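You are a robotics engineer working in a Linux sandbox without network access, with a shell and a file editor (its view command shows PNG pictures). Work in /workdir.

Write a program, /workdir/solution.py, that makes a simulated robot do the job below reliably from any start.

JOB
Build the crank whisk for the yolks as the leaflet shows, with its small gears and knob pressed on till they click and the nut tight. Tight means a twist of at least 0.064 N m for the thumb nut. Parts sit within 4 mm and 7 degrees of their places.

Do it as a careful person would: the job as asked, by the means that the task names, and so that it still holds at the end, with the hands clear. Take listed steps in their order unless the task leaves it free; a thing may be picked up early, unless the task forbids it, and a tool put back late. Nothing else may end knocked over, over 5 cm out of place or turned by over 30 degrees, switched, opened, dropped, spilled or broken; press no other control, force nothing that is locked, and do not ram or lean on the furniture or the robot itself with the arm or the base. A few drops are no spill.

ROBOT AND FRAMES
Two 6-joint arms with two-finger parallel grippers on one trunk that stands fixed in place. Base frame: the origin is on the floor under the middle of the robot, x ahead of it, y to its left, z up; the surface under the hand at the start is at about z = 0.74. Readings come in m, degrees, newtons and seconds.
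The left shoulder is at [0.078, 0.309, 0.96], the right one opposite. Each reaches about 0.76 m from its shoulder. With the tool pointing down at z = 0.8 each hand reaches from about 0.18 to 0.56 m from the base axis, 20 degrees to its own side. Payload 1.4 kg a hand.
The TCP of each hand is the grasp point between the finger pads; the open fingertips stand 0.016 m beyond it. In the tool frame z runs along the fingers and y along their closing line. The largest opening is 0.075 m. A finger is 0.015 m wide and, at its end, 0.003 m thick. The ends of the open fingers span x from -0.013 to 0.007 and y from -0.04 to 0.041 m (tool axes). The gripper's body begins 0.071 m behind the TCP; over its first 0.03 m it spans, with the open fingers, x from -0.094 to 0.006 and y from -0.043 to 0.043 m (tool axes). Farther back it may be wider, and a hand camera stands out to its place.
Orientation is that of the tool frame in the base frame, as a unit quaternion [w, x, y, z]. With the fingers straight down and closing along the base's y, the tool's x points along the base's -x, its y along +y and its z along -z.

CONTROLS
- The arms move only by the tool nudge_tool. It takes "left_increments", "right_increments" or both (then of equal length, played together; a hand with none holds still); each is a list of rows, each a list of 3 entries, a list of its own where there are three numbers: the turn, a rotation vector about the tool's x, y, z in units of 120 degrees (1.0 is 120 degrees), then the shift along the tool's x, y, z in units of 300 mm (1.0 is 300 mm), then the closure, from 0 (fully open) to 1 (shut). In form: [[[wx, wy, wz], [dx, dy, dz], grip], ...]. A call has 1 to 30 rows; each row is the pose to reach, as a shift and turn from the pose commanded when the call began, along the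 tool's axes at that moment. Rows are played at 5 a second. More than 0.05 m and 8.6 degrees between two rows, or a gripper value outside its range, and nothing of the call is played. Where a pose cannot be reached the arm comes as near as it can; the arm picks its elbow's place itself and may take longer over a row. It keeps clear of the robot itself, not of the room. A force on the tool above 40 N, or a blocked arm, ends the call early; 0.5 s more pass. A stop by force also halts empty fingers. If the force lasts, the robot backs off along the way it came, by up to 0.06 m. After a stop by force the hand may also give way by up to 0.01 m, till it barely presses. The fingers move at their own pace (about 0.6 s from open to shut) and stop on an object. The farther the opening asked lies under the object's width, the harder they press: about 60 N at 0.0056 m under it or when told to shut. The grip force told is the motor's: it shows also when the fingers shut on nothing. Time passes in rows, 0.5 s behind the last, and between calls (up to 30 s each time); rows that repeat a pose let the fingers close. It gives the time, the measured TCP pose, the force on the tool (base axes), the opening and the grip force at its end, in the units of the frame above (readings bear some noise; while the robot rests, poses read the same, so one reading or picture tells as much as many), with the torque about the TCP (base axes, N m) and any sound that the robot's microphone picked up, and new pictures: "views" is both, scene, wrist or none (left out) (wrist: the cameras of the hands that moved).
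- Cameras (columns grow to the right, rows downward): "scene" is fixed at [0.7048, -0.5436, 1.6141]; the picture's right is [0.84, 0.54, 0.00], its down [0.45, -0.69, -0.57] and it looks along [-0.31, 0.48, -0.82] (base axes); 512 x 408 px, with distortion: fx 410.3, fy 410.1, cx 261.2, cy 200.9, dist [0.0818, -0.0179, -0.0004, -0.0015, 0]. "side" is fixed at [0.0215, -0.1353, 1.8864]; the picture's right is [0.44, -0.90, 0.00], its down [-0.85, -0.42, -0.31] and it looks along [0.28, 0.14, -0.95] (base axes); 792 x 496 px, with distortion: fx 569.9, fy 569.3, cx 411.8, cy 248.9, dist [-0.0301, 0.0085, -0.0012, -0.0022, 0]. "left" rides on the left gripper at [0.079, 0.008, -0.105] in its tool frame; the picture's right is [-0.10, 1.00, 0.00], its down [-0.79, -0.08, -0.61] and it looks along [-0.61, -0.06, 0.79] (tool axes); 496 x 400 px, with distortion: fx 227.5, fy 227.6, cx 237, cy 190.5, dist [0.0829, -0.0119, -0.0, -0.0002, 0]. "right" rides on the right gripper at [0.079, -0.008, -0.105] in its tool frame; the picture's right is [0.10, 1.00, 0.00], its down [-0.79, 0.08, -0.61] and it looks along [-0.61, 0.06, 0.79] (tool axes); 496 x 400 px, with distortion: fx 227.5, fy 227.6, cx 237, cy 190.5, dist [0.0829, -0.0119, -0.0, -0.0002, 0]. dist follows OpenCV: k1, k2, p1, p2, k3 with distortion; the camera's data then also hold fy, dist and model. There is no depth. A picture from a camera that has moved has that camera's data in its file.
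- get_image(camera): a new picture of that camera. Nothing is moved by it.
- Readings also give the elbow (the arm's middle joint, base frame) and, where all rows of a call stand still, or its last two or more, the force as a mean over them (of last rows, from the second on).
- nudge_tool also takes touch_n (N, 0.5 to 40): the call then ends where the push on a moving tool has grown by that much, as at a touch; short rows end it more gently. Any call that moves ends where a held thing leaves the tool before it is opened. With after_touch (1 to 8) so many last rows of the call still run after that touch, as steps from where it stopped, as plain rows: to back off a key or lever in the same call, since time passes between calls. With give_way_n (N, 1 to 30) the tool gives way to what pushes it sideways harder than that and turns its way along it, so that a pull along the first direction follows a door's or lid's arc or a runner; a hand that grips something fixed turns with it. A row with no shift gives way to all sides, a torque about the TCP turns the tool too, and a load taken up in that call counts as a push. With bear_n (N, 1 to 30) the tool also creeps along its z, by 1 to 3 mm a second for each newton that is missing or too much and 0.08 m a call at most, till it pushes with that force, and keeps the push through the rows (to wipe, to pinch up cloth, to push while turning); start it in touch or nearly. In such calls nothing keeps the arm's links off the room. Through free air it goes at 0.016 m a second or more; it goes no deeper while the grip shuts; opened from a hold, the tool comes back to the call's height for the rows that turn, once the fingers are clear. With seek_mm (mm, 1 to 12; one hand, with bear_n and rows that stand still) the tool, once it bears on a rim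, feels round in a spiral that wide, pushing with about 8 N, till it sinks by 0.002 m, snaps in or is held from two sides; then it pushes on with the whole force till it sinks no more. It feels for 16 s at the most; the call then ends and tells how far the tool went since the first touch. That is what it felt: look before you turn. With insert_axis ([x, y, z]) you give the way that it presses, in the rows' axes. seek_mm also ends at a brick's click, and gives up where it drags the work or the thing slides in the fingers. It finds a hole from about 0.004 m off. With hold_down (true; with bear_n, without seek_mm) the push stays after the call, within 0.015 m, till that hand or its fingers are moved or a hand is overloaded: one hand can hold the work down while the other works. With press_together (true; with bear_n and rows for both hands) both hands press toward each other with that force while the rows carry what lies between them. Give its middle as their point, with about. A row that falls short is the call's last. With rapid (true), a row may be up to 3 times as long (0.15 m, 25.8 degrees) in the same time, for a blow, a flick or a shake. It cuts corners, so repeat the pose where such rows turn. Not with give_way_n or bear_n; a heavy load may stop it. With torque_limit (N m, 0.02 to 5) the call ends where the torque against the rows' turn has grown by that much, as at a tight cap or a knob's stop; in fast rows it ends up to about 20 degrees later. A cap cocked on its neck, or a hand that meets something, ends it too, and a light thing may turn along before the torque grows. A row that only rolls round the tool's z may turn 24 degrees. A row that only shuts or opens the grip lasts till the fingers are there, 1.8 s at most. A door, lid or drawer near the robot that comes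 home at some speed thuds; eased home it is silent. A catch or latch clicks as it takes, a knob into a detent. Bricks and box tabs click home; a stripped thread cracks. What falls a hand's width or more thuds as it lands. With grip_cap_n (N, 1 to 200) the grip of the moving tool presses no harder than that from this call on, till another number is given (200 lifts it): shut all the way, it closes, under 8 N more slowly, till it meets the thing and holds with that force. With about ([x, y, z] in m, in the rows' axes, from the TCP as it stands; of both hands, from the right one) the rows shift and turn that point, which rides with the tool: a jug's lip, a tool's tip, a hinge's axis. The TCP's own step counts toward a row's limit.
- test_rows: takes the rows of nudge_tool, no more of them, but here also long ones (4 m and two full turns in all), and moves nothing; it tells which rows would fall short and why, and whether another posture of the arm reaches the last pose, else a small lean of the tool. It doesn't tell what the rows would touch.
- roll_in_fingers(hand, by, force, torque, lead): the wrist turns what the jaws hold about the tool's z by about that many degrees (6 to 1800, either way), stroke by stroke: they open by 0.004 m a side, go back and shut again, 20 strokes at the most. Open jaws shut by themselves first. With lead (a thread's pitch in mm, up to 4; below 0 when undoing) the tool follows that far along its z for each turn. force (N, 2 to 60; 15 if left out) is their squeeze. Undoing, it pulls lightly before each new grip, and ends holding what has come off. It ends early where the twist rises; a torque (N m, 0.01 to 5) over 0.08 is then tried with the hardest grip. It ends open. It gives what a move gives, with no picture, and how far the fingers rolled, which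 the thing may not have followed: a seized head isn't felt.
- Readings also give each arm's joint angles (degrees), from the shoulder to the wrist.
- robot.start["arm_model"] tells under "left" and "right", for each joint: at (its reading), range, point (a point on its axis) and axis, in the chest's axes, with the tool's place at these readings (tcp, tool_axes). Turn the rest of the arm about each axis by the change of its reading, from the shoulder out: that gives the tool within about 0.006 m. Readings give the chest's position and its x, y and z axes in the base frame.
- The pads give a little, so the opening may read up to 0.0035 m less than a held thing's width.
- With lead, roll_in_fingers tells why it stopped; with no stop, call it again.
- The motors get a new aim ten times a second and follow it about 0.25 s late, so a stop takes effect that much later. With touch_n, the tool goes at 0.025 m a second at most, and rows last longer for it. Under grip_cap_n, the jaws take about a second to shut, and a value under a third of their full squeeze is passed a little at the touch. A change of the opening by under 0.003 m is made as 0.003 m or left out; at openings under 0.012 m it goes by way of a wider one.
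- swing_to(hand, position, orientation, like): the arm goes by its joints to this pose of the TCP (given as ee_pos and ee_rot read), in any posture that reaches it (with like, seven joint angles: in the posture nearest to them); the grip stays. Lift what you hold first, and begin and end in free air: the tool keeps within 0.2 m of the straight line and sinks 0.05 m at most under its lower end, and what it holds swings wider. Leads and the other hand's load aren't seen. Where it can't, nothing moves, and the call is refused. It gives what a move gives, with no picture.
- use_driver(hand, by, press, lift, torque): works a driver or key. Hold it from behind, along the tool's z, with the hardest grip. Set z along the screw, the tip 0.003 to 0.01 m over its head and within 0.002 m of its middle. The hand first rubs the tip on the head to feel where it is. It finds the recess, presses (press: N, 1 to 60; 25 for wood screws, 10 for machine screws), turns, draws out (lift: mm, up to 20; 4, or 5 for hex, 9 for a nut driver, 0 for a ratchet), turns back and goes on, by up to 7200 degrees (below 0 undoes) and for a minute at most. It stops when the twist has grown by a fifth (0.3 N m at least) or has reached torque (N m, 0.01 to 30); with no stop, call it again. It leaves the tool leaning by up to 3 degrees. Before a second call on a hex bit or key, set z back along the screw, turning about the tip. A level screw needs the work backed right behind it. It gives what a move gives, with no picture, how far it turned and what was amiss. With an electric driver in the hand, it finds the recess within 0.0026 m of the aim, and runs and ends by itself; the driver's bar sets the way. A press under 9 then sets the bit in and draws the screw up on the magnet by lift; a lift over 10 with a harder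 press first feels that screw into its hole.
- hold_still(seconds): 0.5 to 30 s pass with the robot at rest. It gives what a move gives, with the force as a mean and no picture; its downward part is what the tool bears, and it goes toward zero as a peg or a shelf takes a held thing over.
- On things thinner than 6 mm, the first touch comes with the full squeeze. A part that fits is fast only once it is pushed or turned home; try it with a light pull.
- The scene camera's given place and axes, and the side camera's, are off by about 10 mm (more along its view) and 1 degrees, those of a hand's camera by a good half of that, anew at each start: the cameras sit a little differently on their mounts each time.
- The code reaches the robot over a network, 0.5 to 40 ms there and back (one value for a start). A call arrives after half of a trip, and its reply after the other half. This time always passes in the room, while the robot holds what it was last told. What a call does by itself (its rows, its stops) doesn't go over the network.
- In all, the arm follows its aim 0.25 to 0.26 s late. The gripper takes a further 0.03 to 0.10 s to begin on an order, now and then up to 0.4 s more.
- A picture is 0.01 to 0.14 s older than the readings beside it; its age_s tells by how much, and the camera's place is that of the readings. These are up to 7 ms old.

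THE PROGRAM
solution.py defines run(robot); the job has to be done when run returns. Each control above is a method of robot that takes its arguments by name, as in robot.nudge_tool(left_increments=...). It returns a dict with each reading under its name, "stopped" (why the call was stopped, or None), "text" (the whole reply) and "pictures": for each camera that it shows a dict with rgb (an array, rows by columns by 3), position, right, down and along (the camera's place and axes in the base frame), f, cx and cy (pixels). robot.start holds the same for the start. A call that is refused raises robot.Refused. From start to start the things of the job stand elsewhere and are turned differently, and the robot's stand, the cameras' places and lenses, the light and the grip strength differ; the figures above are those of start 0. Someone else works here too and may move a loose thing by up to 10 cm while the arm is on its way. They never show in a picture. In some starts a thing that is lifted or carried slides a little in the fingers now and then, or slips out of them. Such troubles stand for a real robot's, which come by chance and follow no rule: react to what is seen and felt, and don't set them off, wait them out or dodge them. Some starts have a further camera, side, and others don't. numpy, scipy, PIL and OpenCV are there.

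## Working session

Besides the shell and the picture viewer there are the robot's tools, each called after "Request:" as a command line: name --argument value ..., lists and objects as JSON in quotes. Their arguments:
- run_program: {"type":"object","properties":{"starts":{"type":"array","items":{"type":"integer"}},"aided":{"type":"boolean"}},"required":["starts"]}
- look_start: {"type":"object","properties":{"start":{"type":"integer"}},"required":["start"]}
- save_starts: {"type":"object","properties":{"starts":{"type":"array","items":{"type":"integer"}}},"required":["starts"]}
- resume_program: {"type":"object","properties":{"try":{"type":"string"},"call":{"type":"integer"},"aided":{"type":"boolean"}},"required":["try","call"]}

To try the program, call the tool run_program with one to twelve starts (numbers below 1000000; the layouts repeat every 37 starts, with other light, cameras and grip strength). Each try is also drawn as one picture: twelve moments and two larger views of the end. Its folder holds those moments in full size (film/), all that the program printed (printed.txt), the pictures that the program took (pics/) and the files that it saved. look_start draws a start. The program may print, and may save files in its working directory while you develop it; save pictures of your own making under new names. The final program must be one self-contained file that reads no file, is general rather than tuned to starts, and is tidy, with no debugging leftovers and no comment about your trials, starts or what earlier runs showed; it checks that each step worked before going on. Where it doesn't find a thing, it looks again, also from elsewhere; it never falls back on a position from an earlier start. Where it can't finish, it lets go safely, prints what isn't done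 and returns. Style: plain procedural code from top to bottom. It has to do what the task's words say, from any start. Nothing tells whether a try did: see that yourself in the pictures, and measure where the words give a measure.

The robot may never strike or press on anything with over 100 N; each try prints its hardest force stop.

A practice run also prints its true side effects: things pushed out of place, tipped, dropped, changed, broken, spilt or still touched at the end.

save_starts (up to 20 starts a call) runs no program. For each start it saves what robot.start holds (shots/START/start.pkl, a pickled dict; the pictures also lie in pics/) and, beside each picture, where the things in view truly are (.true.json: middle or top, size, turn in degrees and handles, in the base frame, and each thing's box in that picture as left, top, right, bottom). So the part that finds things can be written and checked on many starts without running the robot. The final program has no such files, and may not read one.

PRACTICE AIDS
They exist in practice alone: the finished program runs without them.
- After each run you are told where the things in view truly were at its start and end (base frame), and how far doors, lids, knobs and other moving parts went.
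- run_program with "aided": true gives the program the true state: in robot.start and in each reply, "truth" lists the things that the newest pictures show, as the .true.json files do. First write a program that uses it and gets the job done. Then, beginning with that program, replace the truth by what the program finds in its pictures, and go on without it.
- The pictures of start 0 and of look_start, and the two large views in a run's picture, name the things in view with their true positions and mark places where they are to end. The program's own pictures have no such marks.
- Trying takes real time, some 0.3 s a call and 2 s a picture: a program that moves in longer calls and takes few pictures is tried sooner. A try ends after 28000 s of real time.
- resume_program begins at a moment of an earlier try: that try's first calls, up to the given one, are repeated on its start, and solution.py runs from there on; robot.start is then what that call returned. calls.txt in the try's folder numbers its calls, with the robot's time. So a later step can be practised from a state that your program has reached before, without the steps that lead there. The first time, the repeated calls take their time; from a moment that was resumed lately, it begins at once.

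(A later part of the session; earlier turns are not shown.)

Request:
run_program --starts '[39,44,49,51,52,53,57,58,59,83]' --aided true

```text
start 39: the program ran to its end; ended at 2096 s after 1713 calls; force stops 1, the hardest at 40 N; side effects: none; picture: runs/038_start39/film.png
truly, at the start (base frame, m): beating bowl middle [0.38, 0.249, 0.784], turned -83.0 degrees; wire beater middle [0.351, 0.387, 0.76], turned -16.0 degrees; wire beater middle [0.582, 0.29, 0.755], turned 112.0 degrees; gear lid middle [0.487, 0.565, 0.789], turned -20.0 degrees; drive gear middle [0.464, -0.233, 0.766], turned 177.0 degrees; gear cover middle [0.504, 0.028, 0.767], turned -87.0 degrees; crank arm middle [0.436, 0.121, 0.75], turned 5.0 degrees; small gear middle [0.343, 0.118, 0.748], turned 39.0 degrees; small gear middle [0.339, -0.217, 0.75], turned 27.0 degrees; thumb nut middle [0.314, -0.01, 0.757], turned -145.0 degrees; crank knob middle [0.299, -0.129, 0.762], turned -73.0 degrees; gear board middle [0.432, -0.03, 0.745], turned -87.0 degrees
truly, at the end (base frame, m): beating bowl middle [0.38, 0.249, 0.784], turned -84.0 degrees; wire beater middle [0.366, 0.226, 0.796], turned 15.0 degrees; wire beater middle [0.362, 0.269, 0.796], turned -169.0 degrees; gear lid middle [0.378, 0.276, 0.857], turned -84.0 degrees; drive gear middle [0.406, 0.252, 0.859], turned -97.0 degrees; gear cover middle [0.38, 0.25, 0.85], turned -84.0 degrees; crank arm middle [0.386, 0.236, 0.878], turned -141.0 degrees; small gear middle [0.367, 0.226, 0.842], turned 24.0 degrees; small gear middle [0.362, 0.269, 0.842], turned 125.0 degrees; thumb nut middle [0.405, 0.252, 0.893], turned -78.0 degrees; crank knob middle [0.361, 0.215, 0.891], turned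 -106.0 degrees; beater board middle [0.426, 0.524, 0.753], turned -97.0 degrees

start 44: the program ran to its end; ended at 1242 s after 903 calls; force stops 0; side effects: none; picture: runs/038_start44/film.png
truly, at the start (base frame, m): beating bowl middle [0.483, -0.008, 0.784], turned -95.0 degrees; wire beater middle [0.621, 0.197, 0.756], turned -162.0 degrees; wire beater middle [0.376, -0.02, 0.755], turned 24.0 degrees; gear lid middle [0.545, 0.395, 0.789], turned -99.0 degrees; drive gear middle [0.624, -0.407, 0.771], turned 123.0 degrees; gear cover middle [0.618, -0.185, 0.767], turned -19.0 degrees; crank arm middle [0.352, -0.181, 0.76], turned 136.0 degrees; small gear middle [0.663, -0.068, 0.748], turned 172.0 degrees; small gear middle [0.34, -0.371, 0.75], turned -148.0 degrees; thumb nut middle [0.532, -0.437, 0.747], turned -176.0 degrees; crank knob middle [0.334, -0.308, 0.752], turned 162.0 degrees; beater board middle [0.523, 0.33, 0.753], turned -87.0 degrees; gear board middle [0.511, -0.251, 0.745], turned -87.0 degrees
truly, at the end (base frame, m): beating bowl middle [0.409, 0.133, 0.784], turned 150.0 degrees; wire beater middle [0.435, 0.136, 0.796], turned 176.0 degrees; gear lid middle [0.432, 0.119, 0.857], turned 151.0 degrees; drive gear middle [0.624, -0.407, 0.771], turned 123.0 degrees; gear cover middle [0.618, -0.185, 0.767], turned -19.0 degrees; crank arm middle [0.352, -0.181, 0.76], turned 136.0 degrees; small gear middle [0.36, 0.021, 0.748], turned 115.0 degrees; small gear middle [0.399, 0.157, 0.842], turned 116.0 degrees; thumb nut middle [0.532, -0.437, 0.747], turned -176.0 degrees; crank knob middle [0.334, -0.308, 0.752], turned 162.0 degrees; beater board middle [0.523, 0.33, 0.753], turned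 -87.0 degrees; gear board middle [0.511, -0.251, 0.745], turned -87.0 degrees
Not done: no way to take the small gear
Not done: not fitted: small gear, drive gear, cover, crank, nut, knob

start 49: the program ran to its end; ended at 2029 s after 1647 calls; force stops 0; side effects: none; picture: runs/038_start49/film.png
truly, at the start (base frame, m): beating bowl middle [0.545, 0.137, 0.784], turned -95.0 degrees; wire beater middle [0.421, 0.5, 0.755], turned -75.0 degrees; wire beater middle [0.389, 0.285, 0.755], turned 95.0 degrees; gear lid middle [0.647, 0.348, 0.789], turned 12.0 degrees; drive gear middle [0.491, 0.004, 0.772], turned 88.0 degrees; gear cover middle [0.726, -0.197, 0.767], turned 10.0 degrees; crank arm middle [0.545, -0.207, 0.76], turned -169.0 degrees; small gear middle [0.384, -0.175, 0.748], turned 114.0 degrees; small gear middle [0.373, 0.201, 0.748], turned 21.0 degrees; thumb nut middle [0.512, -0.13, 0.757], turned 89.0 degrees; crank knob middle [0.617, -0.259, 0.762], turned 9.0 degrees; beater board middle [0.592, 0.379, 0.753], turned -85.0 degrees
truly, at the end (base frame, m): beating bowl middle [0.449, 0.122, 0.784], turned 32.0 degrees; wire beater middle [0.475, 0.119, 0.796], turned 178.0 degrees; wire beater middle [0.438, 0.097, 0.796], turned 9.0 degrees; gear lid middle [0.425, 0.108, 0.857], turned 31.0 degrees; drive gear middle [0.435, 0.143, 0.859], turned 52.0 degrees; gear cover middle [0.448, 0.122, 0.85], turned 33.0 degrees; crank arm middle [0.458, 0.133, 0.878], turned -25.0 degrees; small gear middle [0.438, 0.097, 0.842], turned 163.0 degrees; small gear middle [0.474, 0.119, 0.842], turned -180.0 degrees; thumb nut middle [0.435, 0.143, 0.893], turned 97.0 degrees; crank knob middle [0.488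, 0.119, 0.891], turned -60.0 degrees

start 51: the program ran to its end; ended at 2026 s after 1578 calls; force stops 0; side effects: none; picture: runs/038_start51/film.png
truly, at the start (base frame, m): beating bowl middle [0.455, 0.175, 0.784], turned -86.0 degrees; wire beater middle [0.298, 0.554, 0.756], turned 98.0 degrees; wire beater middle [0.417, 0.657, 0.755], turned 121.0 degrees; gear lid middle [0.513, 0.404, 0.789], turned 102.0 degrees; drive gear middle [0.539, -0.218, 0.772], turned -40.0 degrees; gear cover middle [0.532, -0.07, 0.767], turned 170.0 degrees; crank arm middle [0.318, -0.146, 0.76], turned 73.0 degrees; small gear middle [0.336, 0.192, 0.748], turned 103.0 degrees; small gear middle [0.308, 0.022, 0.758], turned 13.0 degrees; thumb nut middle [0.369, 0.064, 0.757], turned -20.0 degrees; crank knob middle [0.344, 0.131, 0.752], turned -100.0 degrees; gear board middle [0.44, -0.065, 0.745], turned -88.0 degrees; beater board middle [0.482, 0.477, 0.753], turned -90.0 degrees
truly, at the end (base frame, m): beating bowl middle [0.35, -0.303, 0.784], turned 35.0 degrees; wire beater middle [0.376, -0.304, 0.796], turned 42.0 degrees; wire beater middle [0.342, -0.328, 0.796], turned -145.0 degrees; gear lid middle [0.328, -0.319, 0.857], turned 36.0 degrees; drive gear middle [0.335, -0.283, 0.859], turned -102.0 degrees; gear cover middle [0.349, -0.304, 0.85], turned 36.0 degrees; crank arm middle [0.358, -0.291, 0.878], turned -19.0 degrees; small gear middle [0.342, -0.328, 0.842], turned 175.0 degrees; small gear middle [0.376, -0.305, 0.842], turned -46.0 degrees; thumb nut middle [0.335, -0.283, 0.893], turned -47.0 degrees; crank knob middle [0.39, -0.302, 0.891], turned 118.0 degrees; beater board middle [0.482, 0.477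, 0.753], turned -90.0 degrees

start 52: the program ran to its end; ended at 2368 s after 1962 calls; force stops 0; side effects: none; picture: runs/038_start52/film.png
truly, at the start (base frame, m): beating bowl middle [0.506, 0.217, 0.784], turned -65.0 degrees; wire beater middle [0.547, 0.686, 0.756], turned -84.0 degrees; wire beater middle [0.343, 0.178, 0.755], turned 98.0 degrees; gear lid middle [0.589, 0.474, 0.789], turned 180.0 degrees; drive gear middle [0.458, -0.12, 0.776], turned -97.0 degrees; gear cover middle [0.613, -0.02, 0.767], turned 35.0 degrees; crank arm middle [0.526, -0.228, 0.75], turned 1.0 degrees; small gear middle [0.615, -0.192, 0.758], turned -8.0 degrees; small gear middle [0.317, 0.116, 0.748], turned -163.0 degrees; thumb nut middle [0.673, -0.239, 0.747], turned -137.0 degrees; crank knob middle [0.467, 0.078, 0.752], turned 127.0 degrees; gear board middle [0.515, -0.079, 0.745], turned -95.0 degrees
truly, at the end (base frame, m): beating bowl middle [0.396, 0.302, 0.784], turned 150.0 degrees; wire beater middle [0.422, 0.306, 0.796], turned -159.0 degrees; wire beater middle [0.386, 0.326, 0.796], turned 46.0 degrees; gear lid middle [0.418, 0.289, 0.857], turned 149.0 degrees; drive gear middle [0.382, 0.281, 0.859], turned -25.0 degrees; gear cover middle [0.396, 0.303, 0.85], turned 149.0 degrees; crank arm middle [0.382, 0.306, 0.878], turned 92.0 degrees; small gear middle [0.421, 0.306, 0.842], turned -118.0 degrees; small gear middle [0.386, 0.326, 0.842], turned 39.0 degrees; thumb nut middle [0.382, 0.281, 0.893], turned -69.0 degrees; crank knob middle [0.381, 0.339, 0.891], turned 119.0 degrees; beater board middle [0.529, 0.549, 0.753], turned -100.0 degrees

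start 53: the program ran to its end; ended at 2924 s after 2268 calls; force stops 0; side effects: none; picture: runs/038_start53/film.png
truly, at the start (base frame, m): beating bowl middle [0.516, 0.1, 0.784], turned -98.0 degrees; wire beater middle [0.366, 0.222, 0.755], turned -23.0 degrees; wire beater middle [0.642, 0.035, 0.755], turned 116.0 degrees; gear lid middle [0.605, 0.428, 0.789], turned 118.0 degrees; drive gear middle [0.468, -0.178, 0.776], turned -1.0 degrees; gear cover middle [0.64, -0.104, 0.766], turned -90.0 degrees; crank arm middle [0.581, -0.367, 0.75], turned -177.0 degrees; small gear middle [0.311, 0.067, 0.748], turned -78.0 degrees; small gear middle [0.327, -0.204, 0.748], turned -153.0 degrees; thumb nut middle [0.426, -0.31, 0.757], turned 93.0 degrees; crank knob middle [0.361, 0.011, 0.752], turned 109.0 degrees; gear board middle [0.518, -0.2, 0.745], turned -90.0 degrees
truly, at the end (base frame, m): beating bowl middle [0.429, 0.117, 0.784], turned 113.0 degrees; wire beater middle [0.436, 0.144, 0.796], turned 93.0 degrees; wire beater middle [0.453, 0.105, 0.796], turned 16.0 degrees; gear lid middle [0.441, 0.093, 0.857], turned 114.0 degrees; drive gear middle [0.407, 0.107, 0.859], turned 128.0 degrees; gear cover middle [0.431, 0.116, 0.85], turned 114.0 degrees; crank arm middle [0.42, 0.129, 0.878], turned 58.0 degrees; small gear middle [0.437, 0.144, 0.842], turned 98.0 degrees; small gear middle [0.453, 0.104, 0.842], turned -169.0 degrees; thumb nut middle [0.407, 0.108, 0.893], turned -154.0 degrees; crank knob middle [0.438, 0.157, 0.891], turned -115.0 degrees; beater board middle [0.527, 0.391, 0.753], turned -89.0 degrees
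Not done: the drive gear may not be home

start 57: the program ran to its end; ended at 2132 s after 1791 calls; force stops 0; side effects: none; picture: runs/038_start57/film.png
truly, at the start (base frame, m): beating bowl middle [0.448, 0.08, 0.784], turned -90.0 degrees; wire beater middle [0.299, 0.396, 0.755], turned -5.0 degrees; wire beater middle [0.283, 0.022, 0.754], turned -88.0 degrees; gear lid middle [0.561, 0.424, 0.789], turned -36.0 degrees; drive gear middle [0.67, -0.323, 0.772], turned 13.0 degrees; gear cover middle [0.355, -0.168, 0.767], turned 99.0 degrees; crank arm middle [0.574, -0.005, 0.75], turned 47.0 degrees; small gear middle [0.417, -0.018, 0.748], turned -76.0 degrees; small gear middle [0.289, -0.324, 0.748], turned -20.0 degrees; thumb nut middle [0.474, -0.284, 0.757], turned -142.0 degrees; crank knob middle [0.47, -0.034, 0.752], turned 50.0 degrees; beater board middle [0.495, 0.354, 0.753], turned -86.0 degrees; gear board middle [0.496, -0.216, 0.745], turned -89.0 degrees
truly, at the end (base frame, m): beating bowl middle [0.365, 0.146, 0.784], turned 151.0 degrees; wire beater middle [0.391, 0.149, 0.796], turned -4.0 degrees; wire beater middle [0.354, 0.17, 0.796], turned 176.0 degrees; gear lid middle [0.388, 0.132, 0.857], turned 150.0 degrees; drive gear middle [0.352, 0.124, 0.859], turned 84.0 degrees; gear cover middle [0.364, 0.146, 0.85], turned 150.0 degrees; crank arm middle [0.349, 0.149, 0.878], turned 95.0 degrees; small gear middle [0.354, 0.17, 0.842], turned 91.0 degrees; small gear middle [0.391, 0.148, 0.842], turned -29.0 degrees; thumb nut middle [0.352, 0.124, 0.893], turned -49.0 degrees; crank knob middle [0.347, 0.182, 0.891], turned -166.0 degrees; beater board middle [0.495, 0.354, 0.753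], turned -86.0 degrees

start 58: the program ran to its end; ended at 2003 s after 1273 calls; force stops 0; side effects: none; picture: runs/038_start58/film.png
truly, at the start (base frame, m): beating bowl middle [0.435, 0.151, 0.784], turned -87.0 degrees; wire beater middle [0.366, 0.33, 0.756], turned -180.0 degrees; wire beater middle [0.206, 0.13, 0.752], turned -80.0 degrees; gear lid middle [0.409, 0.562, 0.789], turned -4.0 degrees; drive gear middle [0.545, -0.269, 0.776], turned 64.0 degrees; gear cover middle [0.472, -0.071, 0.767], turned 143.0 degrees; crank arm middle [0.266, -0.079, 0.758], turned 72.0 degrees; small gear middle [0.302, 0.017, 0.758], turned -154.0 degrees; small gear middle [0.288, 0.171, 0.748], turned -175.0 degrees; thumb nut middle [0.344, -0.115, 0.757], turned 121.0 degrees; crank knob middle [0.437, -0.286, 0.752], turned -81.0 degrees; gear board middle [0.423, -0.126, 0.745], turned -96.0 degrees; whisk leaflet middle [0.729, 0.149, 0.873], turned -91.0 degrees
truly, at the end (base frame, m): beating bowl middle [0.408, 0.101, 0.784], turned -177.0 degrees; wire beater middle [0.386, 0.116, 0.796], turned 104.0 degrees; wire beater middle [0.206, 0.13, 0.752], turned -80.0 degrees; gear lid middle [0.409, 0.562, 0.789], turned -4.0 degrees; drive gear middle [0.545, -0.269, 0.776], turned 64.0 degrees; gear cover middle [0.472, -0.071, 0.767], turned 143.0 degrees; crank arm middle [0.266, -0.079, 0.758], turned 72.0 degrees; small gear middle [0.302, 0.017, 0.758], turned -154.0 degrees; small gear middle [0.288, 0.171, 0.748], turned -175.0 degrees; thumb nut middle [0.344, -0.115, 0.757], turned 121.0 degrees; crank knob middle [0.437, -0.286, 0.752], turned -81.0 degrees; beater board middle [0.46, 0.472, 0.753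], turned -87.0 degrees
Not done: no beater is to be seen
Not done: not fitted: beater, lid, small gear, small gear, drive gear, cover, crank, nut, knob

start 59: the program ran to its end; ended at 2202 s after 1766 calls; force stops 0; side effects: none; picture: runs/038_start59/film.png
truly, at the start (base frame, m): beating bowl middle [0.529, 0.097, 0.784], turned -93.0 degrees; wire beater middle [0.347, 0.275, 0.758], turned 120.0 degrees; wire beater middle [0.54, 0.23, 0.757], turned -31.0 degrees; gear lid middle [0.555, 0.467, 0.789], turned -26.0 degrees; drive gear middle [0.675, -0.362, 0.772], turned -167.0 degrees; gear cover middle [0.603, -0.145, 0.767], turned -95.0 degrees; crank arm middle [0.447, -0.056, 0.76], turned 66.0 degrees; small gear middle [0.343, 0.056, 0.748], turned -80.0 degrees; small gear middle [0.318, -0.31, 0.748], turned 17.0 degrees; thumb nut middle [0.475, -0.273, 0.757], turned -52.0 degrees; crank knob middle [0.339, -0.123, 0.752], turned 117.0 degrees; gear board middle [0.523, -0.193, 0.745], turned -95.0 degrees
truly, at the end (base frame, m): beating bowl middle [0.417, 0.147, 0.784], turned 152.0 degrees; wire beater middle [0.407, 0.171, 0.796], turned 114.0 degrees; wire beater middle [0.444, 0.151, 0.796], turned 96.0 degrees; gear lid middle [0.441, 0.135, 0.857], turned 151.0 degrees; drive gear middle [0.406, 0.125, 0.859], turned -96.0 degrees; gear cover middle [0.418, 0.147, 0.85], turned 151.0 degrees; crank arm middle [0.403, 0.15, 0.878], turned 96.0 degrees; small gear middle [0.408, 0.172, 0.842], turned 92.0 degrees; small gear middle [0.444, 0.152, 0.842], turned 24.0 degrees; thumb nut middle [0.406, 0.126, 0.893], turned 46.0 degrees; crank knob middle [0.399, 0.183, 0.891], turned 135.0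 degrees; beater board middle [0.508, 0.385, 0.753], turned -96.0 degrees

start 83: the program ran to its end; ended at 1999 s after 1597 calls; force stops 0; side effects: none; picture: runs/038_start83/film.png
truly, at the start (base frame, m): beating bowl middle [0.38, 0.153, 0.784], turned -95.0 degrees; wire beater middle [0.349, 0.297, 0.756], turned 11.0 degrees; wire beater middle [0.501, 0.333, 0.765], turned 96.0 degrees; gear lid middle [0.483, 0.504, 0.789], turned -89.0 degrees; drive gear middle [0.424, -0.21, 0.776], turned -165.0 degrees; gear cover middle [0.545, -0.041, 0.765], turned -177.0 degrees; crank arm middle [0.355, -0.043, 0.76], turned -55.0 degrees; small gear middle [0.552, 0.067, 0.748], turned 129.0 degrees; small gear middle [0.225, -0.222, 0.748], turned -29.0 degrees; thumb nut middle [0.521, -0.27, 0.757], turned 136.0 degrees; crank knob middle [0.337, -0.275, 0.762], turned -168.0 degrees; beater board middle [0.413, 0.442, 0.753], turned -101.0 degrees; gear board middle [0.413, -0.146, 0.745], turned -91.0 degrees
truly, at the end (base frame, m): beating bowl middle [0.326, 0.105, 0.784], turned -176.0 degrees; wire beater middle [0.304, 0.119, 0.796], turned 20.0 degrees; wire beater middle [0.346, 0.122, 0.796], turned 12.0 degrees; gear lid middle [0.352, 0.106, 0.857], turned -176.0 degrees; drive gear middle [0.326, 0.079, 0.859], turned -82.0 degrees; gear cover middle [0.324, 0.104, 0.85], turned -177.0 degrees; crank arm middle [0.31, 0.098, 0.878], turned 129.0 degrees; small gear middle [0.346, 0.121, 0.842], turned 115.0 degrees; small gear middle [0.304, 0.119, 0.842], turned -13.0 degrees; thumb nut middle [0.327, 0.079, 0.893], turned -174.0 degrees; crank knob middle [0.289, 0.124, 0.891], turned -168.0 degrees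; beater board middle [0.413, 0.442, 0.753], turned -101.0 degrees
```

```bash
cd /workdir && N=8 ./B 038; for d in runs/038_start*; do echo -n "$d "; grep -h "screwed" $d/log.txt | cut -c1-330 | tr '\n' ' '; echo; done
```

```text
== 038_start39 [1713 308s]
[156 16s] BARRED right [ 80.  32.  10. -49. -42.  56.] 0.014 0.088 right hand would fall short: row 6, 7, 8, 9, 10, 11 (row 6: the arm would meet the robot's body; short 
[1680 304s] cover twist -1.877 1.34
[1701 308s] lid twist -1.329 0.838
== 038_start44 [903 320s]
[751 194s] TROUBLE the small gear is not in the fingers ['place_part', 'fetch', 'pick']
[789 208s] TROUBLE no way to take the small gear ['place_part', 'fetch', 'plan_grasp']
[799 218s] TROUBLE no way to take the small gear ['place_part', 'fetch', 'plan_grasp']
[811 230s] TROUBLE no way to take the small gear ['place_part', 'fetch', 'plan_grasp']
[823 240s] TROUBLE no way to take the small gear ['place_part', 'fetch', 'plan_grasp']
[833 252s] TROUBLE no way to take the small gear ['place_part', 'fetch', 'plan_grasp']
[843 263s] TROUBLE no way to take the small gear ['place_part', 'fetch', 'plan_grasp']
[853 276s] TROUBLE no way to take the small gear ['place_part', 'fetch', 'plan_grasp']
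== 038_start49 [1647 287s]
[1624 282s] cover twist 1.794 1.49
[1639 287s] lid twist 1.491 0.755
== 038_start51 [1578 328s]
[147 16s] BARRED right [ 75.  25.  24. -58. -43.  58.] 0.005 0.133 right hand would fall short: row 8, 9, 10, 11 (row 8: the arm would meet the robot's body; short by 0.0
[1553 324s] cover twist -0.123 1.344
[1570 328s] lid twist -1.003 0.68
== 038_start52 [1962 320s]
[1939 315s] cover twist 0.677 1.528
[1954 320s] lid twist 0.817 0.984
== 038_start53 [2268 562s]
[923 228s] RESYNC right [-4.95 17.32  6.34] [3.8  0.11 1.34] [-0.12  0.05 -0.01 -0.2  -0.01 -0.01]
[923 228s] TROUBLE the right hand finds no way ['place_part', 'line_up', 'hover_over', 'go_to']
[951 309s] RESYNC right [-9.59 -7.35 27.27] [-3.29  0.05 -1.87] [0. 0. 0. 0. 0. 0.]
[1330 352s] TROUBLE the cover does not go into its seat ['place_part']
[1334 375s] TROUBLE no camera can get a view ['recover', 'put_aside', 'room_for', 'recheck', 'inspect', 'close_views', 'peer']
[1338 406s] TROUBLE no camera can get a view ['recover', 'put_aside', 'room_for', 'recheck', 'inspect', 'close_views', 'peer']
[1340 429s] TROUBLE no camera can get a view ['recover', 'put_aside', 'room_for', 'recheck', 'inspect', 'close_views', 'peer']
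[1342 459s] TROUBLE no camera can get a view ['recover', 'put_aside', 'room_for', 'recheck', 'inspect', 'close_views', 'peer']
== 038_start57 [1791 318s]
[1758 314s] cover twist 0.022 1.466
[1779 318s] lid twist 1.664 0.853
== 038_start58 [1273 634s]
[151 15s] BARRED right [ 79.  23.  25. -52. -46.  54.] 0.016 0.123 right hand would fall short: row 7, 8, 9, 10, 11, 12 (row 7: the arm would meet the robot's body; short
[177 137s] BARRED left [-54.  15.  40. -67. -15. -86.] 0.02 0.28 left hand would fall short: row 9, 10, 11, 12, 13 (row 9: the arm would meet the robot's body; short by 0
[1241 633s] TROUBLE no beater is to be seen ['place_part', 'fetch', 'loose']
[1243 633s] TROUBLE no beater is to be seen ['place_part', 'fetch', 'loose']
[1245 634s] TROUBLE no beater is to be seen ['place_part', 'fetch', 'loose']
[1247 634s] TROUBLE no beater is to be seen ['place_part', 'fetch', 'loose']
[1249 634s] TROUBLE no beater is to be seen ['place_part', 'fetch', 'loose']
[1251 634s] TROUBLE no beater is to be seen ['place_part', 'fetch', 'loose']
== 038_start59 [1766 327s]
[519 168s] TROUBLE something pushes the fingers off the lid ['place_part', 'fetch', 'pick']
[1703 318s] cover twist 0.15 1.547
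[1720 322s] lid twist -3.891 0.783
[1756 327s] lid twist -0.267 0.773
== 038_start83 [1597 309s]
[1502 295s] BARRED right [ 70.  20.  32. -98. -29. -22.] -0.014 0.092 right hand would fall short: row 4, 5, 6, 7, 8 (row 4: the arm would meet the robot's body; short by
[1568 305s] cover twist 0.044 1.211
[1585 309s] lid twist -0.996 0.94
runs/038_start39 [1533 279s]   screwed 2162.955 0.07  
runs/038_start44 
runs/038_start49 [1442 255s]   screwed 2162.211 0.06  
runs/038_start51 [1397 296s]   screwed 2162.386 0.05  
runs/038_start52 [1783 286s]   screwed 2160.566 -0.01  
runs/038_start53 [1983 514s]   screwed 2167.672 0.07  
runs/038_start57 [1578 282s]   screwed 2162.514 -0.01  
runs/038_start58 
runs/038_start59 [1535 285s]   screwed 2163.367 0.09  
runs/038_start83 [1420 278s]   screwed 2162.191 -0.01  
```

```bash
cd /workdir && W=200 ./L 038_start44 640 | head -60; W=200 ./L 038_start58 | grep -v "base \|hold \|change" | head -70
```

```text
== 038_start44
[645 183s] press 8 [1.73 3.39 0.19]
[647 183s] press 13 [1.13 2.9 -0.52]
[649 183s] > nudge heard: snap
[649 183s] press 17 [1.4 3.48 -2.06]
[661 185s] base lid 1.206 [0.14 1.19 0.39] [[-0.9, -0.0, -1.7], [0.3, 1.2, -0.7]]
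[661 185s] sight small gear 2.094 [20.75 -17. 16.17]
[661 185s] check small gear True [1.03 0.67 0.25 0. ]
[661 185s] CHECKPOINT before small gear
[669 187s] inspect small gear [0.7, 0.98] trust 0.976 moved [1.32 0.43 -2.16] tilt 2.584
[669 189s] plan small gear right direct 22.716 cost 13.041 lean 48 take 15.935 own 3.683 stage
[679 189s] in sight 1.0
[679 190s] hover small gear 1.868 [0.14 -1.1 0.46]
[702 190s] gripped small gear gap 21.5 51.6 off [1.23 0.58 2.07]
[712 190s] put small gear [-0.78 0.03 -1.14] gap 21.5
[722 191s] inspect small gear [1.96, 1.96] trust 1.955 moved [-1.73 -1.03 1.1 ] tilt 0.025
[722 193s] plan small gear left direct 3.727 cost 3.727 lean 0 take 0.978 own 1.755 
[732 194s] in sight 1.0
[732 194s] hover small gear 1.68 [0.86 1.05 -1.04]
[749 194s] gripped small gear gap 20.3 49.9 off [0.15 0.93 -1.7 ]
[751 194s] > nudge stopped in row 6 (left hand): the held thing left the tool; the commanded pose is now the measured one
[751 194s] TROUBLE the small gear is not in the fingers ['attempt', 'fit_part', 'place_part', 'fetch', 'pick']
[773 196s] seek 0.17 [] {'small gear': ['s0.92']}
[783 198s] inspect small gear [2.23, 2.25] trust 2.251 moved [0.92 0.22 0.02] tilt 179.992
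[789 200s] inspect small gear [2.3, 2.31] trust 2.306 moved [-0.13 -0.1 -0.01] tilt 179.981
[789 208s] TROUBLE no way to take the small gear ['attempt', 'fit_part', 'place_part', 'fetch', 'plan_grasp']
[799 210s] inspect small gear [2.56, 2.57] trust 2.57 moved [-0.09 -0.11 0.01] tilt 179.988
[799 218s] TROUBLE no way to take the small gear ['attempt', 'fit_part', 'place_part', 'fetch', 'plan_grasp']
[811 220s] inspect small gear [1.95, 1.95] trust 1.954 moved [-0.16 -0.05 -0.01] tilt 179.987
[811 230s] TROUBLE no way to take the small gear ['attempt', 'fit_part', 'place_part', 'fetch', 'plan_grasp']
[823 232s] inspect small gear [2.07, 2.07] trust 2.068 moved [0.13 -0.08 0.02] tilt 179.989
[823 240s] TROUBLE no way to take the small gear ['attempt', 'fit_part', 'place_part', 'fetch', 'plan_grasp']
[833 242s] inspect small gear [2.23, 2.23] trust 2.234 moved [-0.1 -0.14 -0.01] tilt 179.991
[833 252s] TROUBLE no way to take the small gear ['attempt', 'fit_part', 'place_part', 'fetch', 'plan_grasp']
[843 254s] inspect small gear [1.94, 1.94] trust 1.943 moved [0.12 0.01 -0.01] tilt 179.991
[843 263s] TROUBLE no way to take the small gear ['attempt', 'fit_part', 'place_part', 'fetch', 'plan_grasp']
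[853 266s] inspect small gear [1.9, 1.9] trust 1.905 moved [-0. 0.53 0.04] tilt 179.991
[853 276s] TROUBLE no way to take the small gear ['attempt', 'fit_part', 'place_part', 'fetch', 'plan_grasp']
[863 279s] inspect small gear [2.32, 2.32] trust 2.317 moved [-0.17 0.2 -0.02] tilt 179.991
[863 288s] TROUBLE no way to take the small gear ['attempt', 'fit_part', 'place_part', 'fetch', 'plan_grasp']
[873 290s] inspect small gear [2.46, 2.46] trust 2.456 moved [0.01 -0.77 -0.02] tilt 179.986
[873 299s] TROUBLE no way to take the small gear ['attempt', 'fit_part', 'place_part', 'fetch', 'plan_grasp']
[881 301s] inspect small gear [2.16, 2.16] trust 2.161 moved [0.2 0.34 -0.01] tilt 179.982
[881 309s] TROUBLE no way to take the small gear ['attempt', 'fit_part', 'place_part', 'fetch', 'plan_grasp']
[893 312s] inspect small gear [1.49, 1.49] trust 1.489 moved [0.11 0.73 -1.48] tilt 179.087
[893 320s] TROUBLE no way to take the small gear ['attempt', 'fit_part', 'place_part', 'fetch', 'plan_grasp']
[903 320s] JUDGE ('beate', 21, -16, 56, -133, 0) ('beate', -21, -16, 56, 26, 0) ('lid', -27, 1, 117, 1, 0) ('gear', -456, 360, 31, -27, 10) ('cover', -340, 171, 27, -169, 0) ('arm', -108, 300, 20, -14
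== 038_start58
[151 15s] BARRED right [79. 23. 25. -52. -46. 54.] 0.016 0.123 right hand would fall short: row 7, 8, 9, 10, 11, 12 (row 7: the arm would meet the robot's body; short by 0.016 m and 4.0 degrees; no cl
[155 33s] survey 47 0.235
[156 115s] CHECKPOINT survey
[164 118s] inspect bowl [1.24, 1.31] trust 1.309 moved [0.13 0.27 -0.03] tilt 0.022
[164 134s] place 0.304 0.304 [0.4 0.1] 180.0
[174 136s] inspect small gear [1.78, 1.78] trust 1.778 moved [0.11 -0.11 -0.08] tilt 0.012
[177 137s] BARRED left [-54. 15. 40. -67. -15. -86.] 0.02 0.28 left hand would fall short: row 9, 10, 11, 12, 13 (row 9: the arm would meet the robot's body; short by 0.005 m and 4.0 degrees; no clear
[184 139s] inspect small gear [2.37, 2.37] trust 2.368 moved [0.54 0.59 0.55] tilt 0.402
[194 139s] inspect cover [1.52] trust 1.516 moved [0.03 -0.02 -0.12] tilt 0.065
[206 141s] inspect beater [0.33, 0.47] trust 0.468 moved [4.09 -1.7 -0.27] tilt 106.802
[219 143s] seek 0.17 ['beater'] {'beater': ['b0.51']}
[287 177s] seek 2 ['beater'] {'beater': ['b0.00', 'b0.60', 'b0.00', 'b0.50', 'b0.00', 'b0.00', 'b0.00', 'b0.00', 'b0.64']}
[351 212s] seek 2 [] {'beater': ['b0.53', 'b0.51', 'b0.54', 'b0.00', 'b0.73', 'b0.64', 'b1.63', 'b0.51', 'b0.50']}
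[361 213s] inspect bowl [1.47] trust 1.467 moved [-0.31 -0.17 0. ] tilt 0.2
[361 218s] place 0.304 0.304 [0.4 0.1] 180.0
[367 220s] inspect small gear [2.56, 2.56] trust 2.565 moved [-0.19 0.29 0.06] tilt 0.024
[373 222s] inspect small gear [2.14, 2.14] trust 2.143 moved [0.1 -0.16 -0.7 ] tilt 0.189
[385 223s] inspect cover [1.55] trust 1.553 moved [0.34 0.17 0.03] tilt 0.075
[389 223s] in sight 1.0
[389 223s] hover bowl 1.512 [-0.45 -0.3 -0.03]
[402 223s] gripped bowl gap 5.3 56.2 off [1.25 0.67 0.35]
[412 223s] put bowl [0.87 0.24 0.14] gap 5.3
[424 232s] inspect bowl [0.62, 1.36] trust 1.364 moved [5.54 -2.88 -0.06] tilt 0.017
[430 233s] inspect beater [1.57] trust 1.571 moved [0.15 -0.65 0.71] tilt 92.957
[430 235s] plan beater left direct 5.812 cost 5.812 lean 72 take 1.576 own 3.262 
[434 235s] in sight 1.0
[434 235s] hover beater 1.572 [0.39 1.42 -0.96]
[451 235s] gripped beater gap 4.6 56.0 off [-0.01 -0.17 0.38]
[467 237s] room [21.17 21.19] [6.35] 0.8
[477 237s] CHECKPOINT over beater
[503 238s] sink -1.0 0.319 [1.2 0.51]
[509 239s] insert error [1.85 -0.44 0.28 0. ]
[521 241s] sight beater 1.146 [21.31 -17.08 5.39]
[521 241s] check beater True [1.12 -1.61 0.61 0. ]
[521 241s] CHECKPOINT before beater
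[527 243s] inspect beater [0.24, 0.7] trust 0.696 moved [2.49 -4.11 -5.88] tilt 98.456
[548 256s] seek 0.17 ['beater'] {'beater': ['b0.47', 'b0.00', 'b0.52']}
[618 302s] seek 2 ['beater'] {'beater': ['b0.00', 'b0.00', 'b0.00', 'b0.45', 'b0.00', 'b0.00', 'b0.00', 'b0.00', 'b0.63']}
[688 346s] seek 2 [] {'beater': ['b0.00', 'b0.52', 'b0.51', 'b0.52', 'b0.00', 'b0.00', 'b0.00', 'b0.45', 'b0.00']}
[694 348s] inspect beater [0.18, 0.28] trust 0.281 moved [4.68 -12.11 -1.42] tilt 113.158
[714 374s] seek 0.17 ['beater'] {'beater': ['b0.55', 'b0.00', 'b0.00', 'b0.00', 'b0.00']}
[782 410s] seek 2 ['beater'] {'beater': ['b0.00', 'b0.00', 'b0.53', 'b0.00', 'b0.52', 'b0.00', 'b0.00', 'b0.65', 'b0.00']}
[850 434s] seek 2 [] {'beater': ['b0.54', 'b0.00', 'b0.00', 'b0.51', 'b0.45', 'b0.00', 'b0.00', 'b0.00', 'b0.00']}
[858 435s] inspect beater [0.14, 0.34] trust 0.337 moved [0.1 -3.45 -0.31] tilt 96.156
[875 450s] seek 0.17 ['beater'] {'beater': ['b0.00', 'b0.00', 'b0.00', 'b0.60', 'b0.00', 'b0.62']}
[939 486s] seek 2 ['beater'] {'beater': ['b0.61', 'b0.00', 'b0.00', 'b0.00', 'b0.00', 'b0.00', 'b0.00', 'b0.00', 'b0.00']}
[1007 508s] seek 2 [] {'beater': ['b0.00', 'b0.43', 'b0.00', 'b0.00', 'b0.66', 'b0.60', 'b0.00']}
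[1013 509s] inspect beater [0.4, 0.45] trust 0.448 moved [1.87 -2.58 0.25] tilt 106.141
[1024 520s] seek 0.17 ['beater'] {'beater': ['b0.59', 'b0.40', 'b0.00', 'b0.00', 'b0.67', 'b0.69']}
[1090 549s] seek 2 ['beater'] {'beater': ['b0.40', 'b0.00', 'b0.00', 'b0.55', 'b0.00', 'b0.00', 'b0.51', 'b0.52', 'b0.00']}
[1160 584s] seek 2 [] {'beater': ['b0.00', 'b0.55', 'b0.00', 'b0.64', 'b0.00', 'b0.00', 'b0.55', 'b0.00', 'b0.53']}
[1166 586s] inspect beater [0.11, 0.56] trust 0.561 moved [-8.01 -5.31 2.16] tilt 115.91
[1181 605s] seek 0.17 ['beater'] {'beater': ['b0.41', 'b0.00', 'b0.00', 'b0.00', 'b0.50']}
[1241 633s] seek 2 ['beater'] {'beater': ['b0.00', 'b0.00', 'b0.61', 'b0.67', 'b0.00', 'b0.65', 'b0.53', 'b0.00']}
[1241 633s] TROUBLE no beater is to be seen ['attempt', 'fit_part', 'place_part', 'fetch', 'loose']
[1243 633s] TROUBLE no beater is to be seen ['attempt', 'fit_part', 'place_part', 'fetch', 'loose']
[1245 634s] TROUBLE no beater is to be seen ['attempt', 'fit_part', 'place_part', 'fetch', 'loose']
[1247 634s] TROUBLE no beater is to be seen ['attempt', 'fit_part', 'place_part', 'fetch', 'loose']
[1249 634s] TROUBLE no beater is to be seen ['attempt', 'fit_part', 'place_part', 'fetch', 'loose']
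[1251 634s] TROUBLE no beater is to be seen ['attempt', 'fit_part', 'place_part', 'fetch', 'loose']
[1253 634s] TROUBLE no beater is to be seen ['attempt', 'fit_part', 'place_part', 'fetch', 'loose']
[1255 634s] TROUBLE no beater is to be seen ['attempt', 'fit_part', 'place_part', 'fetch', 'loose']
[1257 634s] TROUBLE no beater is to be seen ['attempt', 'fit_part', 'place_part', 'fetch', 'loose']
[1259 634s] TROUBLE no beater is to be seen ['attempt', 'fit_part', 'place_part', 'fetch', 'loose']
[1261 634s] TROUBLE no beater is to be seen ['attempt', 'fit_part', 'place_part', 'fetch', 'loose']
[1263 634s] TROUBLE no beater is to be seen ['attempt', 'fit_part', 'place_part', 'fetch', 'loose']
[1273 634s] JUDGE ('beate', 21, -16, 56, -79, 0) ('beate', 200, -40, 12, 97, 125) ('lid', -25, -460, 49, 173, 0) ('gear', -117, 377, 36, -119, 0) ('cover', -55, 175, 27, -40, 0) ('arm', 151, 172, 18, 
```

```bash
cd /workdir && cat src/h_grip.py | sed -n 25,400p
```

```text
def opening(kind):
    """How wide the fingers open to take a part or to let it go."""
    return {"bowl": 0.03, "beater": 0.02}.get(kind, HANDLING[kind]["width"] / 1000 + 0.012)


def grasp_table(kind):
    """Tool poses in a part's frame, by way of holding and by turn round the part, with their costs."""
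    spec = HANDLING[kind]
    if "grasps" in spec:
        return spec["grasps"]
    poses, costs = [], []
    for low, high in spec["stretches"]:
        line = np.arange(low, high, 0.5)[:, None] * UP / 1000
        for lean in range(-spec["lean"], spec["lean"] + 1, 6):
            R = tool_turn(0, lean)
            for station in np.linspace(low + 1, high - 1, 4):
                for depth in (3, 6, 10):
                    M = frame(R, (station * UP - R @ (-depth / 6, 0, 15.3 - depth)) / 1000)
                    x, _, z = 1000 * place(inverse(M), line).T
                    contact = 0.5 * ((z < 14.5) & (z > -10) & (x < 5.3) & (x > np.maximum(0.94 * z - 17.8, -12))).sum()
                    if contact >= 4:
                        poses.append(M)
                        costs.append(8 / min(contact, 14) + (lean / 60) ** 2 + 3 / depth * abs(R[0, 2]))
    if kind == "bowl":
        poses = frame(turn([-0.142, 0, 0]), (0, 0.0558, 0)) @ poses
    axis = np.r_[POST if kind in ("lid", "cover") else (0, 0), 0] / 1000
    poses = frame(turn(np.radians(np.arange(0, 360, 10))[:, None] * UP), axis) @ np.array(poses)[:, None]
    tried, rooms = poses[:, :1] if spec["round"] or kind == "bowl" else poses, []
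    for balls in (hand_balls(opening(kind)), hand_balls(spec["width"] / 1000 + 0.005)):
        centres = balls[:, :3] @ np.swapaxes(tried[..., :3, :3], -1, -2) + tried[..., None, :3, 3]
        rooms.append(1000 * (cKDTree(SKINS[kind]).query(centres, distance_upper_bound=0.04)[0] - balls[:, 3]).min(-1))
    costs = np.array(costs)[:, None] + np.where(np.min(rooms, 0) > 1, 1.5 / np.clip(rooms[0], 1, 5), np.inf) + np.zeros(36)
    usable = np.isfinite(costs).any(1)
    spec["grasps"] = poses[usable], costs[usable]
    return spec["grasps"]


def levelled(kind, pose):
    """A round part's pose, spun about its axis so that its y lies level."""
    if not HANDLING[kind]["round"] or abs(pose[2, 2]) > 0.999:
        return pose
    return pose @ frame(yaw_turn(heading(pose[2, :2])))


def pose_costs(hand, poses, gap, rise, tree):
    """What it costs to lower the tool by rise into each of some poses: the less room and reach to spare, the more.
    A pose that grazes something is a last resort."""
    costs = np.full(len(poses), np.inf)
    low, high = rough_joints(hand, poses), rough_joints(hand, shifted(poses, UP * rise))
    margin = np.minimum(joint_margin(low), joint_margin(high) + 1)
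    good = np.flatnonzero(margin > 1.5)
    good = good[np.minimum(body_room(hand, low[good]), body_room(hand, high[good])) > 0]
    good = good[ball_room(*arm_balls(hand, low[good]), tree, 0.01) > 0.005]
    room, balls = np.full(len(poses), 0.008), hand_balls(gap)
    for height in (0, 0.008, 0.02, 0.04):
        room[good] = np.minimum(room[good], hand_room(shifted(poses[good], UP * height), balls, tree, 0.008))
        good = good[room[good] > -0.001]
    margin, room = margin[good], 1000 * room[good]
    costs[good] = np.where(margin > 2.5, 6 / np.maximum(margin - 1.5, 1), 25 - 5 * margin)
    costs[good] += np.where(room > 0.4, 2.5 / np.maximum(room + 0.6, 1), 14 - 8 * room)
    return costs


def grasp_costs(hand, thing, pose, rise, partner=None):
    """The cost of each grasp of a thing at some pose; partner's costs tell which ways of holding are of use."""
    kind = thing["kind"]
    grasps, own = grasp_table(kind)
    poses, costs = levelled(kind, pose) @ grasps, np.full(own.shape, np.inf)
    wanted = np.isfinite(own) & (poses[..., 2, 2] < 0.05) & (np.abs(poses[..., 2, 1]) < 0.55)
    if partner is not None:
        wanted &= np.isfinite(partner.min(1, keepdims=True) if HANDLING[kind]["round"] else partner)
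    if wanted.any():
        costs[wanted] = pose_costs(hand, poses[wanted], opening(kind), rise, obstacles(thing))
        costs[wanted] += 4 * poses[wanted][:, 2, 1] ** 2
    return costs


def with_leeway(costs, steps):
    """Costs of turns round a part, raised where the turns some steps to either side are worse."""
    return sum(np.clip(np.roll(costs, step, -1), costs, costs + 8) for step in (-steps, 0, 0, steps)) / 4


def cheapest(kind, taking, leaving):
    """The cost and the index of the best grasp for taking a part at one place and leaving it at another."""
    if HANDLING[kind]["round"]:
        leaving = with_leeway(leaving, 1).min(1, keepdims=True)
    total = grasp_table(kind)[1] + taking + leaving
    return total.min(), np.unravel_index(total.argmin(), total.shape)


def clutter(*but):
    """A search tree, in plan, of all that stands on the table and the boards."""
    points = obstacles(*but).data
    return cKDTree(points[points[:, 2] > level_at(points, -0.001) + 0.003, :2])


def reach_of(hand, points):
    return np.linalg.norm((points - shoulder(hand))[..., :2], axis=-1)


def even_cells(radius, step=0.015):
    """Places on the table or on a board with level ground all round them."""
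    cells = table_cells(step)
    cells = cells[on_table(cells, radius + 0.025)]
    levels = level_at(cells[:, None] + shift_grid(radius, radius / 4))
    cells[:, 2] = levels[:, 0]
    return cells[np.ptp(levels, axis=1) == 0]


def resting_places(hand, then, thing, count, border=0.06):
    """A few free places for a thing, handy for one hand and then for the next, and some border away from the table's
    edges: its pose at rest in each, and the poses in which it may be let go there, with their extra costs."""
    kind, spec, random = thing["kind"], HANDLING[thing["kind"]], WORLD["random"]
    radius = 0.068 if kind in ("lid", "cover") else 0.055 if kind in ("beater", "crank", "drive gear") else 0.035
    cells, tree = even_cells(radius), clutter(thing)
    room = tree.query(cells[:, :2])[0] - radius
    cost = (np.maximum(reach_of(hand, cells) - 0.45, 0) + 1.3 * np.maximum(reach_of(then, cells) - 0.42, 0)
            + 2 * np.maximum(0.32 - cells[:, 0], 0) + 2 * np.maximum(0.07 - room, 0) + 0.02 * random.random(len(cells)))
    cost += 0.1 * ~on_table(cells, border)
    cost[room < 0.005] = np.inf
    upright = KINDS[kind]["rests"][0] == 0
    toppled = upright and thing["pose"][2, 2] < 0.6
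    for _ in range(count):
        if not np.isfinite(cost).any():
            return
        spot = cells[cost.argmin()]
        cost[np.linalg.norm(cells - spot, axis=1) < 0.07] = np.inf
        yaws = np.arange(0, 360, 72) + 72 * random.random()
        tilts = [t for t in KINDS[kind]["rests"] if 0 < t < 170 and (toppled or not upright)] + [0] * upright
        for tilt in tilts:
            for yaw in yaws[:1] if spec["round"] and not tilt else yaws:
                rest = set_down(kind, yaw_turn(yaw) @ turn([0, np.radians(tilt), 0]), spot)
                releases = [(0, rest)]
                if toppled and not tilt:
                    releases += [(2 * share, set_down(kind, yaw_turn(y) @ turn([0, np.radians(share * spec["tip"]), 0]), spot))
                                 for y in yaws for share in (0.5, 1)]
                if tree.query(place(rest, SKINS[kind][::5])[:, :2])[0].min() > 0.012:
                    yield rest, releases


def plan_grasp(thing, seat):
    """Choose a hand and a grasp to bring a thing to its seat, or first to a handier place, which is then given too."""
    kind, random = thing["kind"], WORLD["random"]
    grasps, rise = grasp_table(kind)[0], HANDLING[kind]["rise"] / 1000
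    takes = {hand: grasp_costs(hand, thing, thing["pose"], HOVER) for hand in SIDE}
    seats = {hand: grasp_costs(hand, thing, seat, rise) for hand in SIDE}
    failures = WORLD["failures"]
    for hand in SIDE:
        takes[hand] += 0.5 * min(failures, 4) * (random.random((len(grasps), 1)) + random.random(36))
    options = [cheapest(kind, takes[hand], seats[hand]) + (hand, None) for hand in SIDE]
    direct = min(option[0] for option in options)  #dev
    hand, then = (min(SIDE, key=lambda h: (costs[h] + grasp_table(kind)[1]).min()) for costs in (takes, seats))
    for enough, count in ((7 + failures, 3), (22, 12)):
        if min(option[0] for option in options) < enough:
            break
        for rest, releases in resting_places(hand, then, thing, count):
            later = min(cheapest(kind, grasp_costs(h, thing, rest, HOVER, seats[h]), seats[h])[0] for h in SIDE)
            for extra, release in releases:
                cost, index = cheapest(kind, takes[hand], grasp_costs(hand, thing, release, HOVER, takes[hand]))
                options.append((0.4 * cost + extra + min(later, 30) + 1 + 2 * thing.get("shifts", 0), index, hand, release))
    cost, index, hand, release = min(options, key=lambda option: option[0])
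    if np.isinf(cost):
        raise Trouble(f"no way to take the {kind}")
    grasp = inverse(thing["pose"]) @ levelled(kind, thing["pose"]) @ grasps[index]
    note("plan", kind, hand, "direct", direct, "cost", cost, "lean", round(np.degrees(np.arctan2(grasps[index[0], 0, 0, 2], -grasps[index[0], 0, 2, 2]))), "take", takes[hand][index], "own", grasp_table(kind)[1][index], "stage" if release is not None else "")  #dev
    return hand, grasp, release


def whisk_places(bowl):
    """Places for the bowl in which both hands can work on it freely, the best first, and no two much alike."""
    cells, tree = even_cells(0.064), clutter(bowl)
    cells = cells[tree.query(cells[:, :2])[0] > 0.082]
    poses = np.array([bowl["pose"]] + [frame(yaw_turn(yaw), cell) for cell in cells for yaw in range(0, 360, 30)])
    posts = (poses @ np.r_[np.array(POST) / 1000, 0, 1])[:, :3]
    handles = (poses @ (-0.115, 0, 0, 1))[:, :3]
    left, right = reach_of("left", posts), reach_of("right", posts)
    cost = (6 * np.maximum(np.minimum(left, right) - 0.41, 0) + 1.5 * np.maximum(right - 0.45, 0)
            + np.maximum(left - 0.47, 0) + 3 * np.maximum(0.33 - poses[:, 0, 3], 0)
            + 3 * np.maximum(0.12 - tree.query(poses[:, :2, 3])[0], 0) + np.maximum(0.1 - tree.query(handles[:, :2])[0], 0)
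            + 0.15 * np.linalg.norm(poses[:, :3, 3] - bowl["pose"][:3, 3], axis=1) + 0.2 * (np.arange(len(poses)) > 0))
    for _ in range(min(25, len(poses))):
        best = cost.argmin()
        yield cost[best], poses[best]
        cost[(np.linalg.norm(handles - handles[best], axis=1) < 0.06) & (np.linalg.norm(posts - posts[best], axis=1) < 0.04)] += 0.1
        cost[best] = np.inf


def taking_cost(thing, others):
    """The cost of the best grasp of a loose part among some other things, 15 at the most."""
    things, WORLD["things"] = WORLD["things"], others
    cost = min((grasp_costs(hand, thing, thing["pose"], HOVER) + grasp_table(thing["kind"])[1]).min() for hand in SIDE)
    WORLD["things"] = things
    return min(cost, 15)


def hindrance(bowl, pose):
    """How much harder the whisk, built in some pose, makes it to take the parts near it."""
    others, total = [thing for thing in WORLD["things"] if thing is not bowl], 0.0
    whisk = [dict(kind="bowl", pose=pose), dict(kind="lid", pose=shifted(pose, UP * 0.078))]
    for thing in others:
        if thing["kind"] in HANDLING and np.linalg.norm((thing["pose"] - pose)[:2, 3]) < 0.26:
            cost = taking_cost(thing, others + whisk[:1 if thing["kind"] in ("beater", "lid") else 2])
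            if cost > 5:
                total += max(cost - max(taking_cost(thing, others), 5), 0)
    return total


def plan_bowl(bowl):
    """The hand, the grasp and the new pose for moving the bowl, or None if it may stay."""
    takes = {hand: grasp_costs(hand, bowl, bowl["pose"], HOVER) for hand in SIDE}
    best, plan = np.inf, None
    for cost, pose in whisk_places(bowl):
        if cost > best - 0.03:
            break
        option = None
        if not np.array_equal(pose, bowl["pose"]):
            effort, index, hand = min(cheapest("bowl", takes[h], grasp_costs(h, bowl, pose, HOVER, takes[h])) + (h,) for h in SIDE)
            if effort > 6:
                continue
            option = hand, grasp_table("bowl")[0][index], pose
        base = cost  #dev
        cost += 0.05 * hindrance(bowl, pose)
        note("  place", base, cost, pose[:2, 3], heading(pose[:2, 0]))  #dev
        if cost < best:
            best, plan = cost, option
    return plan
```

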